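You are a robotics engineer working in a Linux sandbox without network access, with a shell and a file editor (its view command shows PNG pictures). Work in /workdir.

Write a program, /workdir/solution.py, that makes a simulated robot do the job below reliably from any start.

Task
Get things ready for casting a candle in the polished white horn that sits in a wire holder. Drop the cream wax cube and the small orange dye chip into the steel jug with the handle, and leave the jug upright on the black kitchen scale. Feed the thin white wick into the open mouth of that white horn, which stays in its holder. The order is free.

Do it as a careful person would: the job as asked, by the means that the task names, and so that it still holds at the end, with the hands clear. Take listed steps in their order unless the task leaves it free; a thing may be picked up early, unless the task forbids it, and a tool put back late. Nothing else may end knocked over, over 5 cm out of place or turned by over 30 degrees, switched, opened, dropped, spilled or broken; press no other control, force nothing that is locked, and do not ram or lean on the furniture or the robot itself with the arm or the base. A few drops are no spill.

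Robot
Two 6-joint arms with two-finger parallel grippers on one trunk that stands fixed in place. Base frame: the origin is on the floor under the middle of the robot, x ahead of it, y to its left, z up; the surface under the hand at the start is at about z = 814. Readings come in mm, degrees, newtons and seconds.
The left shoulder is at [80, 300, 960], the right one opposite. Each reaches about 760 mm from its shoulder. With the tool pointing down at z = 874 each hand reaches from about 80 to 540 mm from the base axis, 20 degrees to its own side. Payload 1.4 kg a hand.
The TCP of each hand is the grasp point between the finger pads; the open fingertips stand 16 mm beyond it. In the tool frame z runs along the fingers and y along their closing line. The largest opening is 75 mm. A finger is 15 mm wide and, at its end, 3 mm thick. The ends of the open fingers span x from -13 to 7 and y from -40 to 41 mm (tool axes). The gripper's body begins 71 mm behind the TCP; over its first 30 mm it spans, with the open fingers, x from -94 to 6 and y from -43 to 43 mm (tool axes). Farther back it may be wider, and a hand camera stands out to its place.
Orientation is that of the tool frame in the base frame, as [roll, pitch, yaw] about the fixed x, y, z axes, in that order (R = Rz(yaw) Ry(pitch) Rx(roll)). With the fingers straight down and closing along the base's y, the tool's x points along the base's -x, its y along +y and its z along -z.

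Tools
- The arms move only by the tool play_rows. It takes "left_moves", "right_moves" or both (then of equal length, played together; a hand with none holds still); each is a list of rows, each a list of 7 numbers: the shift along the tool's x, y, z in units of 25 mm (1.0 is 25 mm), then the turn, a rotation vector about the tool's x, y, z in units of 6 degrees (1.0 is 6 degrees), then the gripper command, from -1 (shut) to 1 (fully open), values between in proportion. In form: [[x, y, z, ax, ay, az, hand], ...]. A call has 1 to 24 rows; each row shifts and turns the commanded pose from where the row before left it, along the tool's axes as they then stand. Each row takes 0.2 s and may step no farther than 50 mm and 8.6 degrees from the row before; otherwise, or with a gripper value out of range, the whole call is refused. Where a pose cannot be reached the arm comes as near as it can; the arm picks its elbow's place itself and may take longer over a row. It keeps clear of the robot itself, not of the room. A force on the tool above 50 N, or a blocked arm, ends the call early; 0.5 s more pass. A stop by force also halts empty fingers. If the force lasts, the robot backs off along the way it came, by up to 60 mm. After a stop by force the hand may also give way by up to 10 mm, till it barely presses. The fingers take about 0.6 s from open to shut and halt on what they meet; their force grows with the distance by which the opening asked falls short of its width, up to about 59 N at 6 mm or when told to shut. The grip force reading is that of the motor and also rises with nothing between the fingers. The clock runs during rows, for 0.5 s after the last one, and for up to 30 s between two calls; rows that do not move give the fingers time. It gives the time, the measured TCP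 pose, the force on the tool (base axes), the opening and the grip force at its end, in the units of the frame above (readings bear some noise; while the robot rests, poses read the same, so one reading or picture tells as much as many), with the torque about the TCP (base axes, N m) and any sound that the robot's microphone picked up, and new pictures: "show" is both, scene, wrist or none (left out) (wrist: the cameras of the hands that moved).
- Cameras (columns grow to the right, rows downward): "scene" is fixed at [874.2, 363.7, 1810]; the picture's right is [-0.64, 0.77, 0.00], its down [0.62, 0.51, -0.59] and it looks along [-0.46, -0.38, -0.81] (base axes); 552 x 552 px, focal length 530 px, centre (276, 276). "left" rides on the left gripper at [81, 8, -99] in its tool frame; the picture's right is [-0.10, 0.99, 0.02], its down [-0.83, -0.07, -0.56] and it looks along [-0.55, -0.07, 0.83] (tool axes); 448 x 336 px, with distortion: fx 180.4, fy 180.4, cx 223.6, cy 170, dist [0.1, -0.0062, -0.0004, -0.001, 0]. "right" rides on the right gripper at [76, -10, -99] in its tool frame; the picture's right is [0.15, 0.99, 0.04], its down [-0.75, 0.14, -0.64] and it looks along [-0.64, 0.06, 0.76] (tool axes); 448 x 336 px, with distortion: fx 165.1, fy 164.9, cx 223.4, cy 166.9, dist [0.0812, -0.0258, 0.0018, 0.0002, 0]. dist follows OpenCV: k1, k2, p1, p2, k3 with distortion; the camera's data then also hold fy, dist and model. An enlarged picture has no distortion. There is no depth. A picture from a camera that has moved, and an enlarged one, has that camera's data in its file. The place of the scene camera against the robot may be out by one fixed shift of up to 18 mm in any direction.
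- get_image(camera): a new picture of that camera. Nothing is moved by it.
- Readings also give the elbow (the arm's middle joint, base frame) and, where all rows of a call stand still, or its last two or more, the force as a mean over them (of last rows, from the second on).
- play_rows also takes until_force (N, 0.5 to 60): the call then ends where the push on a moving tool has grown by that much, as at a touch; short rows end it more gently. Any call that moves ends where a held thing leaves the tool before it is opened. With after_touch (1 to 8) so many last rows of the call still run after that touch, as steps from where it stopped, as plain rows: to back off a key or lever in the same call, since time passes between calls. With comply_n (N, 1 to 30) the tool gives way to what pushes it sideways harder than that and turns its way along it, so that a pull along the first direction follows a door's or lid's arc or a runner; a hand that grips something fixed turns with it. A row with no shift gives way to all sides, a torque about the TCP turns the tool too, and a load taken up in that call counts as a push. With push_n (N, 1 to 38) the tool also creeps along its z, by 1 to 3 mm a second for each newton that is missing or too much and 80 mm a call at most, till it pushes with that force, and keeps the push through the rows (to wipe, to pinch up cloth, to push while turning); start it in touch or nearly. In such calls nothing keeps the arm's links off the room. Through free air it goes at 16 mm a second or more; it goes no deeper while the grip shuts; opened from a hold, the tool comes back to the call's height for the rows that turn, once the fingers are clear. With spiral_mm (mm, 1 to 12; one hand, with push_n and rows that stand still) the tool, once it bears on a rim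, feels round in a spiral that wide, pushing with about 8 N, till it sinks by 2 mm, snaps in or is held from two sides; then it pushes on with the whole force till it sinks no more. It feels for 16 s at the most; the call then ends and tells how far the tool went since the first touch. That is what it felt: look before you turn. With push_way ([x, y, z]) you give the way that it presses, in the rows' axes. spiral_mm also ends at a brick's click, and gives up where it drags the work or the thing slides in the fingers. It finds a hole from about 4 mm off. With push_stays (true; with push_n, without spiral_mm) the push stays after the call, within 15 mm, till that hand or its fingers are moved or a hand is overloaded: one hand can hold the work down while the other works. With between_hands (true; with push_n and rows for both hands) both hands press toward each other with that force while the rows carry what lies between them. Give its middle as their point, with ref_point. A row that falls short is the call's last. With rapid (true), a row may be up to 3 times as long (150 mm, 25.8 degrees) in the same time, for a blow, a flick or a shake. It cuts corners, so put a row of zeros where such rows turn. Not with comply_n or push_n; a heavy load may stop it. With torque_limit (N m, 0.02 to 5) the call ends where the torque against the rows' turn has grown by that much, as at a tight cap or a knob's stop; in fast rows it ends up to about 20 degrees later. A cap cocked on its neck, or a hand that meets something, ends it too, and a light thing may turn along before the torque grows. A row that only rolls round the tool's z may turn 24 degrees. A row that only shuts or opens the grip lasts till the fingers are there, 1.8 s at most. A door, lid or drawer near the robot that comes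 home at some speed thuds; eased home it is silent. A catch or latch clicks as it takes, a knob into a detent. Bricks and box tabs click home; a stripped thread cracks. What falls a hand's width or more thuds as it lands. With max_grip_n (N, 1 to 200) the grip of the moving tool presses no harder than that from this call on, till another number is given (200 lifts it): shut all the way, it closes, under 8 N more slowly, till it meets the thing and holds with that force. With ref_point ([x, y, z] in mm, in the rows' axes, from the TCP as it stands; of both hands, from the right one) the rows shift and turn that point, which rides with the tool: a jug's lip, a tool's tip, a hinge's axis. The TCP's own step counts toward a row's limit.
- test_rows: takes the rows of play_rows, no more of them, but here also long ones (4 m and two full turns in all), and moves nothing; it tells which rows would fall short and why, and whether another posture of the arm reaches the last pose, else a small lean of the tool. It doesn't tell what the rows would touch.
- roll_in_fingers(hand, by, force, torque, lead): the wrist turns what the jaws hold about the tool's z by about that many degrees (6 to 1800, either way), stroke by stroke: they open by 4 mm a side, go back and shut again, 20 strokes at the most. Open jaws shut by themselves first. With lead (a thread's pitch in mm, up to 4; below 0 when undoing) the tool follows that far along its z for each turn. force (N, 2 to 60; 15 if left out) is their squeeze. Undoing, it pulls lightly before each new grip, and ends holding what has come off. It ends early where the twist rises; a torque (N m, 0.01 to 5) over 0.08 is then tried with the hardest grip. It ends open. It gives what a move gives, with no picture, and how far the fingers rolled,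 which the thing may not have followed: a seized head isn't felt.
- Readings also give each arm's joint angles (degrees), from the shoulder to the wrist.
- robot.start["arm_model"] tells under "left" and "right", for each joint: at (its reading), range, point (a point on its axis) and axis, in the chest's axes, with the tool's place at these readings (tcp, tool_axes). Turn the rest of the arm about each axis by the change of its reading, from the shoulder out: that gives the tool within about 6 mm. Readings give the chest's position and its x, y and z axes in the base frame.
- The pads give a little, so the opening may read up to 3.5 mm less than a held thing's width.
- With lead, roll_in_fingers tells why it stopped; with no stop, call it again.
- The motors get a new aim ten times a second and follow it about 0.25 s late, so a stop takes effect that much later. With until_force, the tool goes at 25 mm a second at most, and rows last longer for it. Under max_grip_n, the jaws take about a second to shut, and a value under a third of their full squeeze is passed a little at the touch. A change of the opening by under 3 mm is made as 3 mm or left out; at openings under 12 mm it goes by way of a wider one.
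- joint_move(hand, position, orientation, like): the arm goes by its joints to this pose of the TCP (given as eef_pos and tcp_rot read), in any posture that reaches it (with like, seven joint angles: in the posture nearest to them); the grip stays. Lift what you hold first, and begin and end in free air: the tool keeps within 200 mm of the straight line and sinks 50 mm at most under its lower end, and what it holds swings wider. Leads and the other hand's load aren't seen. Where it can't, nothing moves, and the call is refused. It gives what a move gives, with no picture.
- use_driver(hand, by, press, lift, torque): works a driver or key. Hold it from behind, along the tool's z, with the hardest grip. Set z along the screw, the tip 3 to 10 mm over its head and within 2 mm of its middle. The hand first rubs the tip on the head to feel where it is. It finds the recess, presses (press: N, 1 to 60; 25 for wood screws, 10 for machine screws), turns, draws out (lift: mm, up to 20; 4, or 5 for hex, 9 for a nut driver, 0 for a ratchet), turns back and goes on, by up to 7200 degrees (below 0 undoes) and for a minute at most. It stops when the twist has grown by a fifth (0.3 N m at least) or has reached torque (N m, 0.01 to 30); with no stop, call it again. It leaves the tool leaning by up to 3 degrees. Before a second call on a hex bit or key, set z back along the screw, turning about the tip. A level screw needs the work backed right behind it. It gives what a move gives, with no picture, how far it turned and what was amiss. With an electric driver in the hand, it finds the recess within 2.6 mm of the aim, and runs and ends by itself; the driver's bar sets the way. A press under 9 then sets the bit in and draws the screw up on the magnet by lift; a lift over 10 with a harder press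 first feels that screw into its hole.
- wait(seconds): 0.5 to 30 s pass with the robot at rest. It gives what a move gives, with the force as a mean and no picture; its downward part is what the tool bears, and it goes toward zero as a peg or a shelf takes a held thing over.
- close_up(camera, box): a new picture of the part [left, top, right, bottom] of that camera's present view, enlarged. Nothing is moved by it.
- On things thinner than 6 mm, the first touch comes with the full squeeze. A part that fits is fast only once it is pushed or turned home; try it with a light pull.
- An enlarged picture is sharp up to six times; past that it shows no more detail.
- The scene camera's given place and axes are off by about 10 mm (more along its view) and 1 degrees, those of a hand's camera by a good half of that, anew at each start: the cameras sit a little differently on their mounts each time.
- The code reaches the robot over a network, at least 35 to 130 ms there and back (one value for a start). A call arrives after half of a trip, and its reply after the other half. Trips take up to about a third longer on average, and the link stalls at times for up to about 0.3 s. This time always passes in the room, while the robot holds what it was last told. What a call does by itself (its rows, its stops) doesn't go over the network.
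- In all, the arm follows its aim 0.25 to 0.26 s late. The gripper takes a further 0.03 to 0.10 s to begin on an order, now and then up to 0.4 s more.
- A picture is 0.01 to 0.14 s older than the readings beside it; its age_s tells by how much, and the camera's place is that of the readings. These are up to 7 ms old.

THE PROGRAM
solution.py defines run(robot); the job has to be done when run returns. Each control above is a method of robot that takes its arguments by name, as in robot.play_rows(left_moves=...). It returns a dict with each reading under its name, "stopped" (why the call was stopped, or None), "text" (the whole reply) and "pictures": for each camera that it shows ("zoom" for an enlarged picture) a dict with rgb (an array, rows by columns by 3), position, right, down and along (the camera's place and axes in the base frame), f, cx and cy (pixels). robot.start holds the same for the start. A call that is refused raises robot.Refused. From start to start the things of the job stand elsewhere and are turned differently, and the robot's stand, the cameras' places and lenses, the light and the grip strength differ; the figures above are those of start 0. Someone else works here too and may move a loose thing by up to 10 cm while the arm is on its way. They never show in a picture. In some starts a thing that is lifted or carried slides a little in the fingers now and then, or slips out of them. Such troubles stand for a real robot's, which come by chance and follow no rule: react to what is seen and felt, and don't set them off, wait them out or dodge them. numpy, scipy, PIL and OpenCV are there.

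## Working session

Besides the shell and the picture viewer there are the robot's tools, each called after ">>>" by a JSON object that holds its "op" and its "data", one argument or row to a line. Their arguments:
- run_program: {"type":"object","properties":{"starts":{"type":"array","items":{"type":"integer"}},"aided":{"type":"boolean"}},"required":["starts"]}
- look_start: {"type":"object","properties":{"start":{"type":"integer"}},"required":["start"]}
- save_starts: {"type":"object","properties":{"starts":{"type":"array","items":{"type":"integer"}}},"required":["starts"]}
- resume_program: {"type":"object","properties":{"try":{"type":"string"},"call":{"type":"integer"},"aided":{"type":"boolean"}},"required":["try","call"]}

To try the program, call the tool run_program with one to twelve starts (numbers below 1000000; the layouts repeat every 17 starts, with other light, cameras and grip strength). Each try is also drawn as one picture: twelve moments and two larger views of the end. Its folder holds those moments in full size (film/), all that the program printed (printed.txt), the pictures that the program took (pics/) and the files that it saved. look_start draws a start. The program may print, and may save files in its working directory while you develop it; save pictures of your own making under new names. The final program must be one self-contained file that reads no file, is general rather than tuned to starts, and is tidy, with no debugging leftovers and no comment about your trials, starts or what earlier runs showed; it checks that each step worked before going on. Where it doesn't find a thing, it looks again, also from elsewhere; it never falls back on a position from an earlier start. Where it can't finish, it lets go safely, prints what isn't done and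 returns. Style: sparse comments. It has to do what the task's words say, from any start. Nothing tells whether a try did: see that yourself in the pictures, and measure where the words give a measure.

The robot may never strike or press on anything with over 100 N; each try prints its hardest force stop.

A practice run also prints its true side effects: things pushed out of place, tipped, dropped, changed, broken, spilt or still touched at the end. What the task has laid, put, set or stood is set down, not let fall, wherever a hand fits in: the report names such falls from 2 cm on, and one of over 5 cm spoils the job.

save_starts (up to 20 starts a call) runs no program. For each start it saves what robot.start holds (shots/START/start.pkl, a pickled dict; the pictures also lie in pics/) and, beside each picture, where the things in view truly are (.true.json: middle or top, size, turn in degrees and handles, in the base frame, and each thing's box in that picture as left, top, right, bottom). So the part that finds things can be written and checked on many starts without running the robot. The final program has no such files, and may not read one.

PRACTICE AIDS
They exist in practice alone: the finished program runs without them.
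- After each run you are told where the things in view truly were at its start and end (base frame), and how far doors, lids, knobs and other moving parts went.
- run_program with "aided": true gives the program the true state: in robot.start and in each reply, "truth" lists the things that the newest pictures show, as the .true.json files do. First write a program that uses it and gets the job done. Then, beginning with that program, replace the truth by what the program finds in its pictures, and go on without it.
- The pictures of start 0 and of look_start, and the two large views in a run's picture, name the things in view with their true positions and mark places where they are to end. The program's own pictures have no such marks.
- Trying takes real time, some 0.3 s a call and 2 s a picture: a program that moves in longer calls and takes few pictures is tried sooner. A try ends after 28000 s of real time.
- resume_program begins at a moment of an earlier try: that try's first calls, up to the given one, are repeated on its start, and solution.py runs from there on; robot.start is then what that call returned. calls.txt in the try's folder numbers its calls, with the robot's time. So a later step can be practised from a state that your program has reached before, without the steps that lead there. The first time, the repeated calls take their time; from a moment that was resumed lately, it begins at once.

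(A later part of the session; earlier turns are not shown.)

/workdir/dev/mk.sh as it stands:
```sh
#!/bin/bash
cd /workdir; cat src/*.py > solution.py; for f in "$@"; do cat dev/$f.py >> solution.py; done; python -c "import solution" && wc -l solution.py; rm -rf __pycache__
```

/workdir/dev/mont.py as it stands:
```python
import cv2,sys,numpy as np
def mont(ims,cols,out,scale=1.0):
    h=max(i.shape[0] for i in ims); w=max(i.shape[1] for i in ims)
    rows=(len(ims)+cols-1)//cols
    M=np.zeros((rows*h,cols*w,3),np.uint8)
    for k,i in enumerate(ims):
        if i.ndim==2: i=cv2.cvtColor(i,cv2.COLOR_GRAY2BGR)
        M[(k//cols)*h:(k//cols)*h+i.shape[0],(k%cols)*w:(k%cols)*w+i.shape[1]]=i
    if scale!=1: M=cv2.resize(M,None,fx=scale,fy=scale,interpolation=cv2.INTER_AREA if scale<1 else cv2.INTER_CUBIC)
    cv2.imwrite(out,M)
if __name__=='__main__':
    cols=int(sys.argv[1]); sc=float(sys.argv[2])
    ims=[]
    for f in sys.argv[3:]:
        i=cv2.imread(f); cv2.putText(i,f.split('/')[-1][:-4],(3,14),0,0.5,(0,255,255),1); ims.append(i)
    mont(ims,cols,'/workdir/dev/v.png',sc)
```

```bash
cd /workdir && cat src/h_job.py; cat dev/tail.py dev/fault.py
```

```text
# ---------------------------------------------------------------- the job

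LOOKOUTS = ((10, 32, 300, -30), (-20, 20, 280, -5), (-55, 26, 340, -10))
OUTWARD, PARKED = (-25, 28, 300, 30), (10, 24, 300, -30)
NEAR_PARTS = ([0, 0, 240, 180], [208, 0, 448, 180])
WATCHING = ((42, -30), (24, -5), (42, -5), (24, -50), (42, -50), (24, 20))
STEPS = {"wick": "the wick is not in the horn", "wax cube": "the wax cube is not in the jug",
         "dye chip": "the dye chip is not in the jug", "jug": "the jug is not on the scale"}
HELD_WIDTH = {"wick": (0.4, 3.0), "wax cube": (15, 42), "dye chip": (6, 21), "jug": (0.4, 16)}
SMALL, MOST_TRIES = ("wick", *BITS), 8


def middle_of(thing):
    return (thing.at + getattr(thing, "tip", thing.at)) / 2


class Job:
    def __init__(self, robot):
        self.rig, self.room = Rig(robot), Room()
        self.plan, self.things = Planner(self.rig, self.room), self.room.things
        self.troubles = (Trouble, robot.Refused)
        self.done, self.tries, self.doubts = set(), Counter(), Counter()
        self.held, self.sweeps = None, 0
        self.first_views, self.first_places = [], {}

    # -- looking

    def sweep(self):
        """Pictures of the whole workplace from several stances of each hand, other ones each time."""
        rig, views = self.rig, []
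        change = np.array([-6, 3, 25, 12]) * (0, 1, -1)[self.sweeps % 3]
        self.sweeps += 1
        for stand in [*zip(LOOKOUTS, LOOKOUTS[::-1]), (OUTWARD, OUTWARD), (PARKED, PARKED)]:
            rig.follow({hand: [perch(hand, *(place + change))] for hand, place in zip(HANDS, stand)})
            views += [rig.picture(hand, box) for hand in HANDS for box in (None, *NEAR_PARTS * (stand[0] in LOOKOUTS))]
            views.append(rig.zoom("scene", np.array([520.0, -40.0, rig.cal.table + 45]), 400))
        return views + [rig.picture("scene")]

    def first_look(self):
        rig = self.rig
        lifts = {h: [solve_arm(h, frame(tool_axes(0, tilt), rig.tool(h)[:3, 3] + z * UP)) for tilt, z in ((4, 45), (16, 125))]
                 for h in HANDS}
        rig.follow({h: [q for q in lifts[h] if q is not None] + [perch(h, *PARKED)] for h in HANDS})
        views = self.sweep()
        rig.cal.solve()
        self.room.top = TableTop(views, rig.cal.table)
        self.take_stock(views)
        self.first_views, self.first_places = views, {name: thing.at for name, thing in self.things.items()}

    def look_again(self):
        views = self.sweep()
        for view in views:
            if view.camera in HANDS and not view.enlarged:
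                self.rig.cal.register(view)
        self.take_stock(views)

    def search(self, name, views, near=None):
        """Fits of a thing, the best first, without look-alikes that have been there from the start."""
        found = candidates(name, views, self.room.top, self.things.get("scale") if self.first_views else None, near)
        found = sorted(found, key=lambda thing: -thing.fit)[:4]
        if name in self.first_places and name in SMALL:
            found = [thing for thing in found if norm(thing.at - self.first_places[name]) < 25
                     or refit(name, self.first_views, thing).fit < 0.6 * thing.fit]
        return found

    def take_stock(self, views):
        self.things.clear()
        for name in ("jug", "horn", "scale", *SMALL):
            if name in self.done:
                continue
            for view in views:
                self.room.hide_tall_things(view, name, None)
            found = self.search(name, views)[:2]
            if found and found[0].fit < 1.25 * LEAST_FIT[name]:
                found = [refit(name, views + self.glance(name, middle_of(thing)), thing) for thing in found
                         if thing.fit > 0.5 * LEAST_FIT[name]]
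            if best_of(found, LEAST_FIT[name]):
                self.things[name] = best_of(found, LEAST_FIT[name])
        self.room.chart(views)

    def glance(self, name, point, radius=130):
        """Enlarged pictures of a place from the cameras that have it in sight."""
        views, around = [], point + lattice(*[span(0.3 * radius, 0.3 * radius)] * 3)
        for camera in ("scene", *HANDS):
            if self.room.hide_tall_things(self.rig.viewfinder(camera), name, point).sees(around).mean() > 0.2:
                views.append(self.room.hide_tall_things(self.rig.zoom(camera, point, radius), name, point))
        return views

    def refind(self, name, views):
        """Brings a thing's place up to date; tells whether it was still where it had been."""
        old, least = self.things[name], LEAST_FIT[name]
        here = refit(name, views, old)
        here.fit *= 1.3 ** self.doubts[name]
        new = here if here.fit > 1.25 * least else best_of([here, *self.search(name, views, old.at)], least)
        if not new or (name in SMALL and norm(new.at - old.at) > 15):
            self.doubts[name] += 1
            raise Trouble(f"the {name} is no longer where it was")
        self.things[name] = new
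        return norm((new.at - old.at)[:2]) < 8

    def confirm(self, name, vessel):
        """A thing that was let go inside a vessel is in it, unless it shows up beside it."""
        foot = np.r_[self.things[vessel].at[:2], self.room.top.z]
        views = self.glance(name, foot, 180)
        if best_of(self.search(name, views, foot), LEAST_FIT[name]):
            self.back_off()
            self.look_again()
        if name not in self.things:
            self.done.add(name)

    # -- getting about

    def travel(self, hand, q, opening=None, load=None, late=False):
        """Goes to q through free air; the fingers take their opening first or, if late, near the end."""
        rig = self.rig
        if opening is not None and not late:
            rig.set_opening(hand, opening)
        if abs(q - rig.arms[hand].goal).max() > 0.05:
            way = self.plan.route(hand, q, opening or rig.opening(hand), load)
            rig.follow({hand: way}, 32.0 if load is None else 22.0)
        if late and abs(rig.opening(hand) - opening) > 4:
            rig.jaws(hand, opening)

    def park(self, hand, watch=None):
        """Takes a hand out of the way, so that its camera and the fixed one see the place to watch."""
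        def sight(q):
            around = watch + lattice(*[span(50, 25)] * 3)
            return sum(self.rig.viewfinder(camera, **{hand: q}).sees(around).mean() for camera in (hand, "scene"))

        stands = [perch(hand, *PARKED)]
        if watch is not None:
            stands += [perch(hand, PARKED[0], tilt, PARKED[2], yaw) for tilt, yaw in WATCHING]
            stands.sort(key=lambda q: 0.002 * abs(q - self.rig.arms[hand].goal).max() - sight(q))
        self.travel(hand, stands[0], WIDEST, late=True)

    def choose(self, name):
        if name not in self.things or {"wick": "horn", "jug": "scale"}.get(name, "jug") not in self.things:
            return None
        if name in BITS:
            return self.plan.bit_grip(name)
        return self.plan.wick_grip() if name == "wick" else self.plan.jug_move()

    def hover_over(self, name):
        """Brings a hand over a thing and looks till it is sure where that is; returns the grip."""
        steady = False
        for _ in range(6):
            grip = self.choose(name)
            if not grip:
                raise Trouble(f"no hand gets at the {name}")
            self.park(OTHER[grip.hand], middle_of(self.things[name]))
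            self.travel(grip.hand, grip.path[-1], grip.opening)
            if steady:
                return grip
            steady = self.refind(name, self.glance(name, middle_of(self.things[name])))
        raise Trouble(f"the {name} does not stay in one place")

    def close_on(self, name, force):
        """Brings the fingers round a thing, with a last look from close by, and shuts them."""
        rig = self.rig
        for last_chance in (False, False, True):
            grip = self.hover_over(name)
            thing = self.things[name]
            rig.line(grip.hand, grip.poses[1])
            rig.settle(grip.hand, tries=1)
            seen = refit(name, self.glance(name, middle_of(thing), 75), thing)
            if last_chance or (seen.fit > 0.9 * LEAST_FIT[name] and norm((seen.at - thing.at)[:2]) < 8):
                break
            rig.line(grip.hand, grip.poses[-1])
        rig.line(grip.hand, grip.poses[0], 9.0)
        if norm(rig.settle(grip.hand)) > 7:
            raise Trouble(f"the fingers met something by the {name}")
        grip.name, grip.thing, self.held = name, self.things.pop(name), grip
        rig.arms[grip.hand].trail.clear()
        rig.jaws(grip.hand, 0, max_grip_n=force)
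        grip.tool = rig.tool(grip.hand)
        self.check_hold()
        return grip

    def check_hold(self):
        least, most = HELD_WIDTH[self.held.name]
        if not least < self.rig.opening(self.held.hand) < most:
            raise Trouble(f"the {self.held.name} is not held")

    def let_go(self, opening):
        self.check_hold()
        self.rig.jaws(self.held.hand, opening)
        self.held = None

    # -- the steps

    def drop_in(self, name):
        rig, grip = self.rig, self.close_on(name, 20)
        hand, point = grip.hand, apply(inverse(grip.tool), grip.thing.at) * [1, 0, 1]
        rig.line(hand, grip.poses[-1])
        self.park(OTHER[hand], self.things["jug"].at)
        load, steady = np.array([[*point, 0.75 * grip.width]]), False
        for _ in range(6):
            self.check_hold()
            drop = self.plan.drop(hand, self.things["jug"], point, grip.width + 10)
            if not drop:
                raise Trouble("the jug is out of reach")
            self.travel(hand, drop.path[1 if steady else -1], load=load)
            if steady:
                break
            steady = self.refind("jug", self.glance("jug", self.things["jug"].at))
        else:
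            raise Trouble("the jug does not stay in one place")
        rig.line(hand, drop.poses[0], 9.0)
        if norm(rig.settle(hand, point, 3.0, 1)[:2]) > 12:
            raise Trouble(f"the {name} met something at the jug")
        self.let_go(rig.opening(hand) + 11)
        rig.line(hand, drop.poses[-1])
        self.confirm(name, "jug")

    def feed_wick(self, name):
        rig, grip = self.rig, self.close_on(name, 25)
        hand, steady = grip.hand, False
        end, tip = apply(inverse(grip.tool), [grip.thing.at, grip.thing.tip]) * [1, 0, 1]
        hang = Thing(grip=tip + 17 * unit(end - tip), end=end)
        rig.line(hand, grip.poses[2])
        self.park(OTHER[hand], self.things["horn"].at + 40 * UP)
        for _ in range(6):
            self.check_hold()
            feed = self.plan.feed(hand, hang.grip, hang.end)
            if not feed:
                raise Trouble("the wick cannot be led into the horn")
            self.travel(hand, feed.path[-1], load=wick_balls(hang.end, hang.grip))
            if steady:
                break
            views = self.glance("horn", self.things["horn"].at + 40 * UP, 100)
            hang = fit_held_wick(views, rig.tool(hand), hang.grip, hang.end)
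            steady = self.refind("horn", views)
        else:
            raise Trouble("the horn does not stay in one place")
        for T in feed.poses[2::-1]:
            rig.line(hand, T, 8.0)
            if norm(rig.settle(hand, hang.end, 3.0, 1)) > 10:
                raise Trouble("the wick met something at the horn")
        self.let_go(16)
        rig.line(hand, feed.poses[1])
        self.confirm(name, "horn")

    def stand_jug(self, name):
        rig = self.rig
        for hand in HANDS:
            self.park(hand, self.things["scale"].at)
        self.scale_stays()
        grip = self.close_on(name, 200)
        hand, jug = grip.hand, grip.thing
        hold, height = inverse(grip.tool) @ jug_frame(jug), min(jug.at[2] - self.room.top.z, 1.06 * JUG_HEIGHT)
        for _ in range(3):
            spot = self.things["scale"].pan if grip.relay is None else grip.relay
            self.carry_jug(hold, spot + height * UP)
            jug.at, jug.yaw = spot + height * UP, heading((rig.goal(hand) @ hold)[:, 0])
            if grip.relay is not None or self.scale_stays(strict=False):
                break
        foot = apply(hold, -height * UP)
        down = shifted(rig.goal(hand), spot - apply(rig.goal(hand), foot))
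        rig.line(hand, shifted(down, 12 * UP), 8.0)
        rig.settle(hand, foot, 3.0, 2)
        rig.line(hand, down, 4.0)
        rig.line(hand, shifted(down, -4 * UP), 1.0, 0.0)
        self.let_go(30)
        rig.line(hand, shifted(down, 45 * UP), 9.0)
        self.things["jug"] = jug
        self.park(hand, jug.at)
        views = self.glance("jug", jug.at - 60 * UP, 190)
        self.refind("jug", views)
        self.refind("scale", [self.room.hide_tall_things(view, "scale", None) for view in views])

    def scale_stays(self, strict=True):
        """Looks whether the scale is where it was; unless strict, a poor sight of it there will do."""
        old = self.things["scale"]
        views = self.glance("scale", old.at, 240)
        if strict:
            return self.refind("scale", views)
        new = best_of(self.search("scale", views, old.at), max(LEAST_FIT["scale"], refit("scale", views, old).fit))
        if new and norm(new.at - old.at) > 10:
            self.things["scale"] = new
        return self.things["scale"] is old

    def carry_jug(self, hold, rim):
        rig, hand = self.rig, self.held.hand
        way = self.plan.carry(hand, hold, rim)
        if not way:
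            raise Trouble("there is no free way for the jug")
        rig.follow({hand: [rig.arms[hand].goal]}, weight=max(rig.arms[hand].weight, 0.6))
        rig.follow({hand: way.path[:1]}, 8.0, 1.0)
        for first in range(1, len(way.path), 7):
            rig.settle(hand, within=4.0, tries=2)
            self.check_hold()
            rig.follow({hand: way.path[first:first + 7]}, 16.0)
        rig.settle(hand, within=4.0, tries=2)
        self.check_hold()

    def undone(self):
        jug, scale = self.things.get("jug"), self.things.get("scale")
        weighed = jug and scale and norm((jug.at - scale.pan)[:2]) < 20
        return [name for name in STEPS if name not in self.done and not (name == "jug" and weighed)]

    # -- order and recovery

    def next_step(self):
        def costs(names):
            grips = {name: self.choose(name) for name in names}
            return {name: grip.cost + 8 * self.tries[name] for name, grip in grips.items() if grip}

        todo = [name for name in self.undone() if self.tries[name] < MOST_TRIES]
        now = costs(name for name in todo if name != "jug")
        if "jug" in todo and min(now.values(), default=99) > 10 and self.choose("jug"):
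            jug = self.things["jug"]
            self.things["jug"] = Thing(**{**vars(jug), "at": self.things["scale"].pan + JUG_HEIGHT * UP})
            later = costs(now)
            self.things["jug"] = jug
            now = {name: cost for name, cost in now.items() if cost < later.get(name, 99) + 5} or {"jug": 0}
        return min(now, key=lambda name: max(now[name], 6), default=None)

    def back_off(self):
        """Puts back what is held, by the way that it came, and brings both hands clear."""
        rig, grip, self.held = self.rig, self.held, None
        if grip:
            arm = rig.arms[grip.hand]
            try:
                if arm.trail and rig.opening(grip.hand) > 0.4:
                    rig.follow({grip.hand: [arm.goal]}, weight=float(grip.name == "jug"))
                    rig.follow({grip.hand: arm.trail[::-1]}, 14.0)
                rig.follow({grip.hand: [arm.goal]}, weight=0.0)
            finally:
                rig.jaws(grip.hand, grip.opening)
        for hand in HANDS:
            above = shifted(rig.goal(hand), 50 * UP)
            if rig.cal.joints(hand, above) is not None:
                rig.line(hand, above)
            self.park(hand)

    def work(self):
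        self.first_look()
        upset, vain_looks = False, 0
        for _ in range(len(STEPS) * MOST_TRIES):
            try:
                if upset:
                    self.back_off()
                    self.look_again()
                name = self.next_step()
                upset, vain_looks = not name, 0 if name else vain_looks + 1
                if not self.undone() or vain_looks > 2:
                    return
                if name:
                    self.tries[name] += 1
                    {"wick": self.feed_wick, "jug": self.stand_jug}.get(name, self.drop_in)(name)
            except self.troubles as trouble:
                print(f"Looking again: {trouble}")
                upset = True


def run(robot):
    job = Job(robot)
    try:
        job.work()
        job.back_off()
    except job.troubles as trouble:
        print(f"Stopped: {trouble}")
    print("Not done: " + "; ".join(STEPS[name] for name in job.undone()) if job.undone() else "Done.")


# ======== dev logging
import pickle, time, traceback, functools
np.set_printoptions(precision=1, suppress=True, linewidth=220)
DEV = Thing(log=None, T={}, pics=[], tag='start', job=None, depth=0, hook=None)
TN = {"wax cube": "wax cube", "dye chip": "dye chip", "wick": "tabbed wick", "jug": "big wax jug", "horn": "polished horn", "scale": "kitchen scale"}
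def log(*a):
    print(f"{DEV.job.rig.now['time_s']:6.1f}" if DEV.job else '', ' ' * DEV.depth, *a, file=DEV.log, flush=True)
def true_at(name):
    t = DEV.T.get(TN[name])
    if not t: return None
    c = np.array(t['centre'])
    if name in ('jug', 'horn'):
        c = c - level(t['yaw']) * (t['size'][0] - t['size'][1]) / 2; c[2] = t['foot_top_z'][1]
    if name == 'scale': c[2] = t['foot_top_z'][1]
    return c
def err(name, t):
    if not t: return 'None'
    c = true_at(name); at = (t.at + t.tip) / 2 if name == 'wick' else t.at
    y = ''
    if c is not None and name in (*BITS, 'jug'): y = f" dyaw {wrap(t.yaw - DEV.T[TN[name]]['yaw'], 90 if name in BITS else 360):.0f}"
    return f"{t.at} fit {t.fit:.2f}" + ('' if c is None else f' err {at - c}{y}') + (f' size {t.size}' if name in BITS else '')
def opt(o):
    if not o: return 'NONE'
    R = o.poses[0]; tilt = np.degrees(np.arccos(-R[2, 2])); yaw = heading(R[:3, 1]) - 90
    return f"{o.hand} at {R[:3,3]} t{tilt:.0f} off{wrap(yaw-heading(R[:3,3]-arm_root(o.hand))):.0f} o{o.opening:.0f} room{o.room:.0f} cost{o.cost:.0f}"
class Spy:
    def __init__(s, robot):
        s.r = robot; s.start = robot.start; s.Refused = robot.Refused; s.now = robot.start; s.n = 0
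        s.keep(robot.start, None, None)
    def keep(s, r, cam, box):
        for t in r.get('truth') or []:
            if t['name'] != 'polished horn' or t['name'] not in DEV.T or norm(np.subtract(t['centre'], DEV.T[t['name']]['centre'])) < 110: DEV.T[t['name']] = t
        for c, p in (r.get('pictures') or {}).items():
            p = dict(p); p.update(cam=cam or c, box=box, tag=DEV.tag, truth=dict(DEV.T), call=s.n, now={k: v for k, v in s.now.items() if k not in ('pictures', 'truth')})
            p['rgb'] = cv2.imencode('.png', np.ascontiguousarray(p['rgb'], np.uint8))[1]
            DEV.pics.append(p)
    def get_image(s, camera): s.n += 1; r = s.r.get_image(camera=camera); s.keep(r, camera, None); return r
    def close_up(s, camera, box): s.n += 1; r = s.r.close_up(camera=camera, box=box); s.keep(r, camera, box); return r
    def wait(s, **k): s.n += 1; s.now = s.r.wait(**k); return s.now
    def play_rows(s, **k):
        s.n += 1; s.now = r = s.r.play_rows(**k)
        extra = [l for l in r['text'].split('\n') if not l.startswith(('left_', 'right_', 'chest', 'time_s', 'left joints', 'right joints'))]
        if extra: log('!! call', s.n, extra)
        return r
def spy(owner, fn, after=None, before=None):
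    f = owner[fn] if isinstance(owner, dict) else getattr(owner, fn)
    @functools.wraps(f)
    def g(*a, **k):
        if before: before(*a, **k)
        DEV.depth += 1
        try: r = f(*a, **k)
        finally: DEV.depth -= 1
        if after: after(r, *a, **k)
        return r
    if isinstance(owner, dict): owner[fn] = g
    else: setattr(owner, fn, g)
def tag(t): DEV.tag = t; log('==', t, 'call', DEV.job.rig.robot.n, 'pic', len(DEV.pics))
def cams(views): return ''.join(v.camera[0] for v in views) if len(views) < 9 else len(views)
for _f in ('drop_in', 'feed_wick', 'stand_jug'): spy(Job, _f, before=lambda s, n: tag(n))
spy(Job, 'sweep', before=lambda s, *a: tag('survey'))
spy(Job, 'back_off', before=lambda s: (tag('back'), log(traceback.format_exc(limit=-2)[-400:] if sys.exc_info()[0] else '')))
spy(Job, 'choose', lambda r, s, n, *a: log('choose', n, opt(r)))
spy(Job, 'travel', lambda r, s, h, q, *a, **k: abs(q - perch(h, *PARKED)).max() > .1 and log('travel', h, s.rig.tool(h)[:3, 3], 'lag', s.rig.tool(h)[:3, 3] - s.rig.goal(h)[:3, 3], 'open', s.rig.opening(h)))
spy(Calibration, 'solve', lambda r, s: log('solve', round(r), 'table', round(s.table, 1), DEV.T.get('wax cube', {}).get('foot_top_z'), 'L', s.x[13:19], 'R', s.x[28:34]))
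spy(globals(), 'candidates', lambda r, n, v, *a, **k: log('cands', n, cams(v), ' | '.join(err(n, t) for t in sorted(r, key=lambda t: -t.fit)[:2])))
spy(globals(), 'refit', lambda r, n, v, *a, **k: log('refit', n, cams(v), 'pic', len(DEV.pics), err(n, r)))
def _held(r, v, tool, grip, end):
    t = DEV.T.get('tabbed wick'); c = apply(tool, r.end + 51 * unit(r.grip - r.end)); c0 = apply(tool, end + 51 * unit(grip - end))
    log('held wick', cams(v), 'pic', len(DEV.pics), f'fit {r.fit:.2f}', 'dgrip', r.grip - grip, 'dend', r.end - end, *(('err', c - t['centre'], 'nominal', c0 - t['centre']) if t else ()))
spy(globals(), 'fit_held_wick', _held)
spy(Rig, 'settle', lambda r, s, h, *a, **k: log('settle', r, 'F', s.now[h + '_ft_force'], 'open', s.opening(h)))
spy(Rig, 'jaws', lambda r, s, h, mm, **k: log('jaws', round(mm), '->', r, s.now[h + '_finger_force'], 'call', s.robot.n))
spy(Planner, 'carry', lambda r, *a: log('carry', opt(r)))
for _f in ('feed', 'drop'): spy(Planner, _f, lambda r, *a, _f=_f: DEV.job.held and log(_f, opt(r)))
spy(Planner, 'route', lambda r, s, h, q, o, load=None: (lambda c: c.min() < 14 and log('TIGHT route', len(r), c.min().round(), c.argmin()))(s.clearance(h, r, o, (), load)))
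spy(Job, '__init__', lambda r, s, robot: setattr(DEV, 'job', s))
import sys
_run = run
def run(robot):
    DEV.log = open('log.txt', 'w'); t0 = time.process_time()
    try: _run(Spy(robot))
    except Exception: log(traceback.format_exc()); print('CRASH', traceback.format_exc()[-300:])
    finally:
        log('cpu', round(time.process_time() - t0), 'pics', len(DEV.pics)); pickle.dump(DEV.pics, open('log.pkl', 'wb'))


# ======== dev fault injection (practice only)
FAULT = dict(only=None, drop=('wick',), times=1)
#CONF
_play = Spy.play_rows
def _fplay(s, **k):
    job = DEV.job; g = job and job.held
    if not hasattr(s, 'cmd'):
        s.cmd = {h: pose_of(s.start, h) for h in HANDS}; s.dice = np.random.default_rng(int(abs(s.start['left_eef_pos'][0] * 977 + s.start['right_eef_pos'][1] * 131)) + FAULT.get('seed', 0))
        s.left = {n: FAULT['times'] for n in FAULT['drop']}; s.g = None
    def go(**k):
        r = _play(s, **k)
        for h in HANDS:
            for row in k.get(h + '_moves', []): s.cmd[h] = s.cmd[h] @ from_twist(np.multiply(row[:6], [25, 25, 25, 6, 6, 6]))
            if r['stopped'] and h + '_moves' in k: s.cmd[h] = pose_of(r, h)
        return r
    if g and s.left.get(g.name) and g.hand + '_moves' in k:
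        h, key = g.hand, g.hand + '_moves'
        if s.g is not g:
            goal = job.things[{'wick': 'horn', 'jug': 'scale'}.get(g.name, 'jug')].at
            s.g, s.p0, s.at = g, s.cmd[h][:3, 3].copy(), 30 + s.dice.uniform(*FAULT.get('part', (0, 0.85))) ** FAULT.get('pow', 2) * norm(goal - s.cmd[h][:3, 3])
        T = s.cmd[h]
        for i, row in enumerate(k[key]):
            T = T @ from_twist(np.multiply(row[:6], [25, 25, 25, 6, 6, 6]))
            if norm(T[:3, 3] - s.p0) > s.at:
                s.left[g.name] -= 1; go(**{key: k[key][:i + 1]})
                go(**{key: [[0] * 6 + [min(2 * (s.now[h + '_opening'] + 16) / 75 - 1, 1)]] * 3}); r = go(**{key: [[0] * 6 + [-1]] * 2})
                r = dict(go(**{key: rows_between(s.cmd[h], pose_of(r, h), -1.0)})); P = s.cmd[h]
                r[h + '_eef_pos'], r[h + '_tcp_rot'] = list(P[:3, 3]), list(Rotation.from_matrix(P[:3, :3]).as_euler('xyz', degrees=True))
                log('FAULT dropped', g.name, 'at', T[:3, 3]); r['stopped'] = 'TEST drop ' + g.name
                return r
    return go(**k)
Spy.play_rows = _fplay
if FAULT['only']:
    for _n in list(STEPS):
        if _n not in FAULT['only']: del STEPS[_n]
```

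```bash
cd /workdir && dev/mk.sh && cp -r src /tmp/src_bak_ctx3 && cat /tmp/m.py && cat dev/lib.py && cat dev/ed.py
```

```text
1887 solution.py
exec(open('/workdir/dev/lib.py').read())
import resource,tracemalloc
def mem(t): print(t, resource.getrusage(0).ru_maxrss//1024, [x>>20 for x in tracemalloc.get_traced_memory()]); tracemalloc.reset_peak()
run=runs(['014_start60'])[0]; L=pickle.load(open(run+'/log.pkl','rb'))[:31]
for p in L: p['rgb']=cv2.imdecode(p['rgb'],1)
tracemalloc.start(); mem('load')
cal=Calibration(dict(L[0]['now'],pictures={p['cam']:p for p in L[:3]})); V=[mkview(p) for p in L[3:]]
for v in V: cal.add(v)
mem('views'); cal.solve(); mem('solve'); room=Room(); room.top=TableTop(V,cal.table); mem('top')
for n in LEAST_FIT: room.things[n]=best_of(candidates(n,V,room.top),0); mem(n)
room.chart(V); mem('chart')
import os
os.environ['OPENBLAS_NUM_THREADS']='1'
import glob,pickle,sys,time,itertools
for _f in sorted(glob.glob('/workdir/src/*.py')): exec(compile(open(_f).read(),_f,'exec'))
sys.path.insert(0,'/workdir/dev')
from mont import mont
cv2.setNumThreads(1)
np.set_printoptions(precision=1,suppress=True,linewidth=220)
def runs(pats): return [r for p in pats for r in sorted(glob.glob('/workdir/runs/'+p),key=lambda s:(s.split('_start')[0],int(s.split('start')[-1])))]
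def load(run):
    L=pickle.load(open(run+'/log.pkl','rb'))
    for p in L:
        if p['rgb'].ndim<3: p['rgb']=cv2.imdecode(p['rgb'],1)
    return L
def mkview(p):
    v=View(p,p['cam'],p['now'],bool(p['box'])); v.tag=p['tag']; v.truth=p.get('truth'); return v
def bgr(v): return v.rgb[...,::-1].copy()
def dots(im,uv,c=(0,255,0),r=1):
    for u in np.reshape(uv,(-1,2)): cv2.circle(im,tuple(np.clip(u*8,-9e4,9e4).round().astype(int)),int(r*8),c,-1,cv2.LINE_AA,3)
def upright(v,im): return cv2.resize(im,(336,336),interpolation=cv2.INTER_AREA) if v.camera=='scene' else im[::-1,::-1].copy()
def true_jug(T):
    J=T['big wax jug']; c=np.array(J['centre'])-level(J['yaw'])*(J['size'][0]-J['size'][1])/2; c[2]=J['foot_top_z'][1]
    return c,J['yaw'],J['size'][2]
def true_mouth(T):
    H=T['polished horn']; m=np.array(H['centre'])+level(H['yaw'])*(-H['size'][0]/2+H['size'][1]/2); m[2]=H['foot_top_z'][1]
    return m,H['yaw']
def later(cal,L,rx,reg=True):
    import re; out=[]
    for p in L[25:]:
        if re.fullmatch(rx,p['tag']):
            v=mkview(p); cal.add(v); out.append(v)
            if reg and v.camera!='scene' and v.stance.sheet is None: cal.register(v)
    return out
def survey_of(run):
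    """cal + survey views for both kinds of log"""
    if not os.path.exists(run+'/cal.pkl'):
        L=load(run); st=dict(L[0]['now'],pictures={p['cam']:p for p in L[:3]}); cal=Calibration(st)
        n=next(i for i,p in enumerate(L) if i>3 and p['cam']=='scene' and bool(p['box'])==(os.path.basename(run)<'014'))+1
        V=[mkview(p) for p in L[3:n]]
        for v in V: cal.add(v)
        cal.solve(); pickle.dump((cal,[None]*3+V),open(run+'/cal.pkl','wb'))
    cal,V=pickle.load(open(run+'/cal.pkl','rb'))
    return cal,V[3:],V[-1].truth
def pics(cal,L,idx):
    out=[mkview(L[i]) for i in idx]
    for v in out: cal.add(v)
    return out
def crop(v,im,P,mm,n=160):
    uv=v.project(P); r=mm/v.pixel_mm(P); s=n/(2*r)*(1 if v.camera=='scene' else -1)
    return cv2.warpAffine(im,np.array([[s,0,n/2-s*uv[0]],[0,s,n/2-s*uv[1]]]),(n,n),flags=cv2.INTER_CUBIC)
def ed(p,*pairs):
    p='/workdir/'+p; s=open(p).read()
    for a,b in zip(pairs[::2],pairs[1::2]):
        assert s.count(a)==1,(p,s.count(a),a[:70])
        s=s.replace(a,b)
    open(p,'w').write(s)
def setdef(p,name,new):
    """replace a top-level def/class or a method (by its first line) with new text"""
    import ast
    p='/workdir/'+p; s=open(p).read(); L=s.split('\n')
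    N=[n for n in ast.walk(ast.parse(s)) if isinstance(n,(ast.FunctionDef,ast.ClassDef)) and n.name==name]
    assert len(N)==1,(name,len(N)); n=N[0]; end=n.end_lineno
    if not new:
        while end<len(L)-1 and not L[end].strip(): end+=1
    L[n.lineno-1:end]=new.strip('\n').split('\n') if new else []
    open(p,'w').write('\n'.join(L))
```

>>> {"op": "run_program", "data": {
  "starts": [70,71,73,76]
}}

```text
start 70: the program ran to its end; ended at 181 s after 150 calls; force stops 0; side effects: none; picture: runs/017_start70/film.png
truly, at the start (base frame, mm): wax cube middle [480.0, 32.0, 806.0], turned 11.0 degrees; big wax jug middle [406.0, 165.0, 855.0], turned -52.0 degrees; dye chip middle [380.0, 43.0, 798.0], turned -122.0 degrees; kitchen scale pan top [435.0, -207.0, 810.0], turned -108.0 degrees; tabbed wick middle [541.0, -120.0, 844.0], turned -104.0 degrees; polished horn middle [710.0, -55.0, 929.0], turned -18.0 degrees; kitchen scale tare button middle [327.0, -226.0, 811.0], slid to -0.0 (shut 0.0, open 2.0); kitchen scale middle [419.0, -202.0, 802.0], turned -108.0 degrees; linseed oil bottle middle [416.0, -438.0, 863.0], turned -5.0 degrees; oil bottle cap middle [416.0, -438.0, 927.0], turned -5.0 degrees; funnel middle [446.0, 420.0, 852.0], turned -159.0 degrees; slotted wick bar middle [535.0, -369.0, 796.0], turned -78.0 degrees; slotted wick bar middle [554.0, -193.0, 796.0], turned -94.0 degrees; dye tray middle [566.0, 218.0, 797.0], turned -144.0 degrees; lighter button middle [601.0, -236.0, 816.0], slid to -0.0 (shut 0.0, open 6.0); lighter safety slide middle [604.0, -210.0, 815.0], slid to -0.0 (shut 0.0, open 6.0)
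truly, at the end (base frame, mm): wax cube middle [429.0, -198.0, 827.0], turned -92.0 degrees; big wax jug middle [414.0, -216.0, 872.0], turned -134.0 degrees; dye chip middle [429.0, -203.0, 844.0], turned 168.0 degrees; kitchen scale pan top [435.0, -207.0, 810.0], turned -108.0 degrees; tabbed wick middle [623.0, -31.0, 974.0], turned -75.0 degrees; polished horn middle [710.0, -55.0, 929.0], turned -18.0 degrees; oil bottle cap middle [416.0, -438.0, 927.0], turned -5.0 degrees; linseed oil bottle middle [416.0, -438.0, 863.0], turned -5.0 degrees; funnel middle [446.0, 420.0, 852.0], turned -159.0 degrees; kitchen scale tare button middle [327.0, -226.0, 811.0], slid to -0.0 (shut 0.0, open 2.0); kitchen scale middle [419.0, -202.0, 802.0], turned -108.0 degrees; slotted wick bar middle [535.0, -369.0, 796.0], turned -78.0 degrees; cow horn middle [263.0, -590.0, 811.0], turned -110.0 degrees; lighter button middle [601.0, -236.0, 816.0], slid to -0.0 (shut 0.0, open 6.0); slotted wick bar middle [554.0, -193.0, 796.0], turned -94.0 degrees; dye tray middle [566.0, 218.0, 797.0], turned -144.0 degrees
truly, parts that move: kitchen scale tare button slides from 0 (shut) to 2 (open) mm: -0 at the start, -0 to -0 on the way, -0 at the end; lighter button slides from 0 (shut) to 6 (open) mm: -0 at the start, -0 to -0 on the way, -0 at the end; lighter safety slide slides from 0 (shut) to 6 (open) mm: -0 at the start, -0 to -0 on the way, -0 at the end
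Done.

start 71: the program ran to its end; ended at 171 s after 147 calls; force stops 0; side effects: none; picture: runs/017_start71/film.png
truly, at the start (base frame, mm): wax cube middle [456.0, 29.0, 822.0], turned 132.0 degrees; big wax jug middle [485.0, 202.0, 872.0], turned 120.0 degrees; dye chip middle [417.0, -78.0, 814.0], turned -69.0 degrees; kitchen scale pan top [441.0, -218.0, 826.0], turned -113.0 degrees; tabbed wick middle [583.0, -91.0, 860.0], turned -112.0 degrees; polished horn middle [780.0, -58.0, 946.0], turned -20.0 degrees; kitchen scale middle [425.0, -211.0, 818.0], turned -113.0 degrees; kitchen scale tare button middle [330.0, -227.0, 827.0], slid to -0.0 (shut 0.0, open 2.0); slotted wick bar middle [562.0, -315.0, 812.0], turned -116.0 degrees; funnel middle [484.0, -492.0, 869.0], turned 111.0 degrees; lighter button middle [626.0, -271.0, 832.0], slid to -0.0 (shut 0.0, open 6.0); slotted wick bar middle [591.0, -189.0, 812.0], turned -94.0 degrees; dye tray middle [611.0, 232.0, 813.0], turned -62.0 degrees; lighter safety slide middle [629.0, -245.0, 831.0], slid to -0.0 (shut 0.0, open 6.0); long lighter middle [624.0, -286.0, 819.0], turned -96.0 degrees; candle snuffer middle [710.0, -270.0, 827.0], turned -91.0 degrees
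truly, at the end (base frame, mm): wax cube middle [428.0, -213.0, 843.0], turned 147.0 degrees; big wax jug middle [443.0, -202.0, 889.0], turned 109.0 degrees; dye chip middle [420.0, -236.0, 836.0], turned 64.0 degrees; kitchen scale pan top [441.0, -218.0, 826.0], turned -113.0 degrees; tabbed wick middle [693.0, -28.0, 992.0], turned -108.0 degrees; polished horn middle [780.0, -58.0, 946.0], turned -20.0 degrees; kitchen scale tare button middle [330.0, -227.0, 827.0], slid to -0.0 (shut 0.0, open 2.0); funnel middle [484.0, -492.0, 869.0], turned 111.0 degrees; kitchen scale middle [425.0, -211.0, 818.0], turned -113.0 degrees; cow horn middle [297.0, -593.0, 827.0], turned -110.0 degrees; slotted wick bar middle [562.0, -315.0, 812.0], turned -116.0 degrees; lighter button middle [626.0, -271.0, 832.0], slid to -0.0 (shut 0.0, open 6.0); dye tray middle [611.0, 232.0, 813.0], turned -62.0 degrees; lighter safety slide middle [629.0, -245.0, 831.0], slid to -0.0 (shut 0.0, open 6.0); slotted wick bar middle [591.0, -189.0, 812.0], turned -94.0 degrees; long lighter middle [624.0, -286.0, 819.0], turned -96.0 degrees
truly, parts that move: kitchen scale tare button slides from 0 (shut) to 2 (open) mm: -0 at the start, -0 to -0 on the way, -0 at the end; lighter button slides from 0 (shut) to 6 (open) mm: -0 at the start, -0 to -0 on the way, -0 at the end; lighter safety slide slides from 0 (shut) to 6 (open) mm: -0 at the start, -0 to -0 on the way, -0 at the end
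Done.

start 73: the program ran to its end; ended at 189 s after 150 calls; force stops 0; side effects: none; picture: runs/017_start73/film.png
truly, at the start (base frame, mm): wax cube middle [407.0, 34.0, 790.0], turned -170.0 degrees; big wax jug middle [357.0, 267.0, 839.0], turned -151.0 degrees; dye chip middle [443.0, 209.0, 782.0], turned -175.0 degrees; kitchen scale pan top [483.0, -78.0, 794.0], turned -84.0 degrees; tabbed wick middle [584.0, 18.0, 827.0], turned -82.0 degrees; polished horn middle [742.0, 103.0, 911.0], turned 22.0 degrees; dye tray middle [523.0, 279.0, 781.0], turned -25.0 degrees; cow horn middle [423.0, -505.0, 795.0], turned -97.0 degrees; kitchen scale tare button middle [393.0, -138.0, 795.0], slid to -0.0 (shut 0.0, open 2.0); wax tray middle [693.0, 331.0, 786.0], turned -83.0 degrees; slotted wick bar middle [583.0, -225.0, 780.0], turned -114.0 degrees; funnel middle [401.0, 501.0, 835.0], turned -108.0 degrees; kitchen scale middle [467.0, -80.0, 786.0], turned -84.0 degrees; stirring stick middle [521.0, 595.0, 780.0], turned -86.0 degrees; oak horn stand middle [738.0, 101.0, 868.0], turned 22.0 degrees; lighter button middle [658.0, -117.0, 800.0], slid to -0.0 (shut 0.0, open 6.0)
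truly, at the end (base frame, mm): wax cube middle [493.0, -97.0, 812.0], turned -148.0 degrees; big wax jug middle [462.0, -69.0, 855.0], turned 157.0 degrees; kitchen scale pan top [483.0, -78.0, 794.0], turned -84.0 degrees; tabbed wick middle [658.0, 69.0, 956.0], turned -70.0 degrees; polished horn middle [742.0, 103.0, 911.0], turned 22.0 degrees; funnel middle [401.0, 501.0, 835.0], turned -108.0 degrees; cow horn middle [423.0, -505.0, 795.0], turned -97.0 degrees; dye tray middle [523.0, 279.0, 781.0], turned -25.0 degrees; kitchen scale tare button middle [393.0, -138.0, 795.0], slid to -0.0 (shut 0.0, open 2.0); slotted wick bar middle [583.0, -225.0, 780.0], turned -114.0 degrees; kitchen scale middle [467.0, -80.0, 786.0], turned -84.0 degrees; stirring stick middle [521.0, 595.0, 780.0], turned -86.0 degrees
truly, parts that move: kitchen scale tare button slides from 0 (shut) to 2 (open) mm: -0 at the start, -0 to -0 on the way, -0 at the end; lighter button slides from 0 (shut) to 6 (open) mm: -0 at the start, -0 to -0 on the way, -0 at the end; lighter safety slide slides from 0 (shut) to 6 (open) mm: -0 at the start, -0 to -0 on the way, -0 at the end
Done.

start 76: the program ran to its end; ended at 198 s after 163 calls; force stops 0; side effects: none; picture: runs/017_start76/film.png
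truly, at the start (base frame, mm): wax cube middle [370.0, -62.0, 831.0], turned -24.0 degrees; big wax jug middle [474.0, 279.0, 881.0], turned -68.0 degrees; dye chip middle [483.0, -28.0, 823.0], turned -12.0 degrees; kitchen scale pan top [449.0, -205.0, 836.0], turned -97.0 degrees; tabbed wick middle [570.0, -59.0, 870.0], turned -92.0 degrees; polished horn middle [773.0, 29.0, 957.0], turned -4.0 degrees; kitchen scale tare button middle [344.0, -245.0, 837.0], slid to -0.0 (shut 0.0, open 2.0); kitchen scale middle [432.0, -203.0, 827.0], turned -97.0 degrees; slotted wick bar middle [584.0, -323.0, 821.0], turned -133.0 degrees; slotted wick bar middle [581.0, -147.0, 821.0], turned 102.0 degrees; cow horn middle [367.0, -595.0, 836.0], turned -102.0 degrees; dye tray middle [564.0, 232.0, 822.0], turned -93.0 degrees; lighter button middle [674.0, -193.0, 842.0], slid to -0.0 (shut 0.0, open 6.0); lighter safety slide middle [677.0, -166.0, 840.0], slid to -0.0 (shut 0.0, open 6.0); long lighter middle [672.0, -207.0, 828.0], turned -97.0 degrees; linseed oil bottle middle [568.0, 113.0, 889.0], turned -59.0 degrees
truly, at the end (base frame, mm): wax cube middle [450.0, -206.0, 853.0], turned -12.0 degrees; big wax jug middle [453.0, -224.0, 899.0], turned -63.0 degrees; dye chip middle [440.0, -208.0, 870.0], turned 5.0 degrees; kitchen scale pan top [449.0, -205.0, 836.0], turned -97.0 degrees; tabbed wick middle [679.0, 35.0, 1002.0], turned -71.0 degrees; polished horn middle [773.0, 29.0, 957.0], turned -4.0 degrees; kitchen scale tare button middle [344.0, -245.0, 837.0], slid to -0.0 (shut 0.0, open 2.0); kitchen scale middle [432.0, -203.0, 827.0], turned -97.0 degrees; cow horn middle [367.0, -595.0, 836.0], turned -102.0 degrees; oil bottle cap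 middle [568.0, 113.0, 955.0], turned -59.0 degrees; slotted wick bar middle [584.0, -323.0, 821.0], turned -133.0 degrees; dye tray middle [564.0, 232.0, 822.0], turned -93.0 degrees; linseed oil bottle middle [568.0, 113.0, 889.0], turned -59.0 degrees; slotted wick bar middle [581.0, -147.0, 821.0], turned 102.0 degrees; stirring stick middle [573.0, 565.0, 821.0], turned -53.0 degrees; lighter button middle [674.0, -193.0, 842.0], slid to -0.0 (shut 0.0, open 6.0)
truly, parts that move: kitchen scale tare button slides from 0 (shut) to 2 (open) mm: -0 at the start, -0 to -0 on the way, -0 at the end; lighter button slides from 0 (shut) to 6 (open) mm: -0 at the start, -0 to -0 on the way, -0 at the end; lighter safety slide slides from 0 (shut) to 6 (open) mm: -0 at the start, -0 to -0 on the way, -0 at the end
Done.
```

View /workdir/runs/017_start73/film.png

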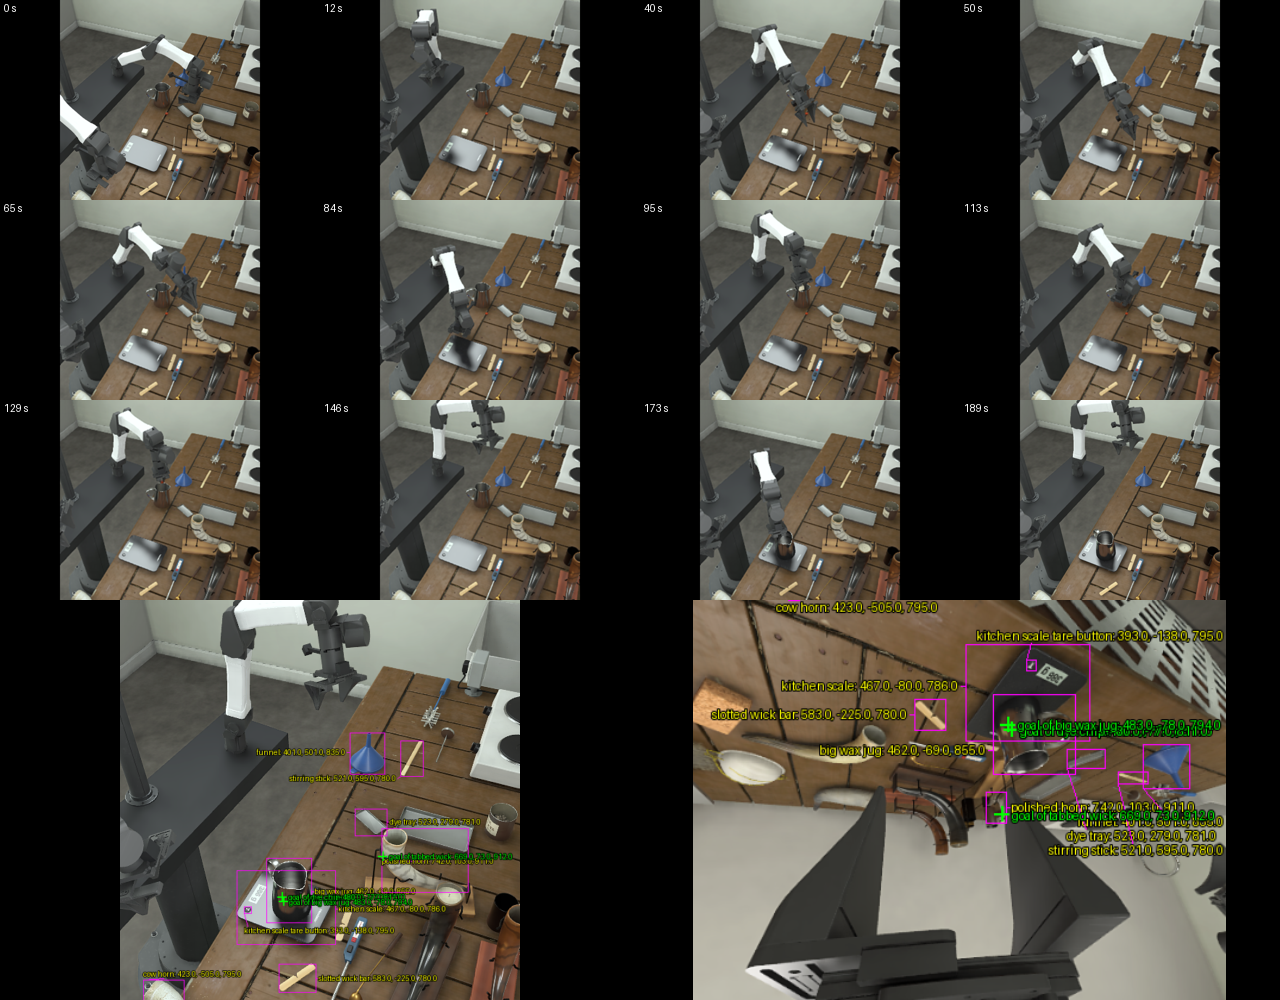

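```bash
cd /workdir
cat dev/t30.py dev/par.sh dev/tags.py; ls runs; du -sh runs; df -h /workdir | tail -1; nproc
```

```text
# jug carries: openings, true lift and tilt
exec(open('/workdir/dev/lib.py').read())
import re
for run in runs(sys.argv[1:]):
    txt=open(run+'/log.txt').read(); L=pickle.load(open(run+'/log.pkl','rb')) if os.path.exists(run+'/log.pkl') else []
    for part in re.split(r'== ',txt):
        if not part.startswith('jug') or 'jaws 0' not in part: continue
        a,b=part.split('jaws 0 -> '); hand,at,tilt,off=re.findall(r'choose jug (\w+) at \[(.*?)\] t(\d+) off(\S+)',a)[-1]; w=b.split(); call=int(w[3])
        ops=re.findall(r'settle .* open (\S+)',b); fz=re.findall(r'settle .*, (\S+)\] open',b); end=re.search(r'jaws 30 .* call (\d+)',b); s=''
        P0=[p for p in L if p['call']<call]; P=[p for p in L if end and call<p['call']<int(end[1])]
        if P0:
            c,yaw,h=true_jug(P0[-1]['truth']); at=np.array(at.split(),float); s=f"around {wrap(heading(at-c)-yaw):4.0f} deep {c[2]-at[2]:.0f}"
        if P: J=P[-1]['truth']['big wax jug']; J0=P0[-1]['truth']['big wax jug']; s+=f" lift {np.subtract(J['foot_top_z'],J0['foot_top_z'])}"
        print(run[-11:],hand[0],'t'+tilt,'F',w[1],'open',w[0],' '.join(ops),'|',s,f"fz {np.mean(np.array(fz,float)) if fz else 0:.1f}",'SLIP' if 'left the tool' in b else 'test' if 'FAULT' in b else '')
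#!/bin/bash
# usage: [R=008] par.sh script [args] : runs on the sets of one batch in two halves
R=${R:-008}
python "$@" "${R}_start*[02468]" > /tmp/a.txt 2>&1 &
python "$@" "${R}_start*[13579]" > /tmp/b.txt 2>&1
wait; cat /tmp/a.txt /tmp/b.txt
import pickle,cv2,sys,re
sys.path.insert(0,'/workdir/dev')
from mont import mont
L=pickle.load(open(f'/workdir/runs/{sys.argv[1]}/log.pkl','rb'))
ims=[]
for i,p in enumerate(L):
    if re.fullmatch(sys.argv[2],p['tag']) or re.fullmatch(sys.argv[2],p['tag']+':'+p['cam']) or re.fullmatch(sys.argv[2],str(i)):
        im=(p['rgb'] if p['rgb'].ndim==3 else cv2.imdecode(p['rgb'],1))[...,::-1]
        im=cv2.resize(im,(336,336),interpolation=cv2.INTER_AREA) if p['cam']=='scene' else im[::-1,::-1].copy()
        cv2.putText(im,f"{i} {p['tag']} {p['cam']}",(3,14),0,0.5,(0,255,255),1); ims.append(im)
mont(ims,int(sys.argv[3]) if len(sys.argv)>3 else 4,'/workdir/dev/v.png',float(sys.argv[4]) if len(sys.argv)>4 else 1)
002_start0
003_start0
003_start5
003_start9
004_start13
004_start7
005_start0
005_start1
005_start10
005_start11
005_start15
005_start2
005_start3
005_start4
005_start5
005_start6
005_start8
005_start9
006_start12
006_start14
006_start16
007_start0
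007_start1
007_start3
007_start9
008_start10
008_start11
008_start12
008_start13
008_start14
008_start16
008_start2
008_start4
008_start5
008_start6
008_start7
008_start8
011_start20
011_start21
011_start22
011_start23
011_start24
011_start25
011_start26
011_start27
012_start28
012_start29
012_start30
012_start31
012_start32
012_start33
013_start34
013_start35
013_start36
013_start41
013_start43
013_start44
013_start45
013_start46
013_start47
013_start48
013_start49
013_start50
014_start51
014_start54
014_start55
014_start56
014_start57
014_start60
014_start63
014_start67
015_start20
016_start20
017_start70
017_start71
017_start73
017_start76
8.1G	runs
/dev/vda        252G  9.7G   72G  12% /
2
```

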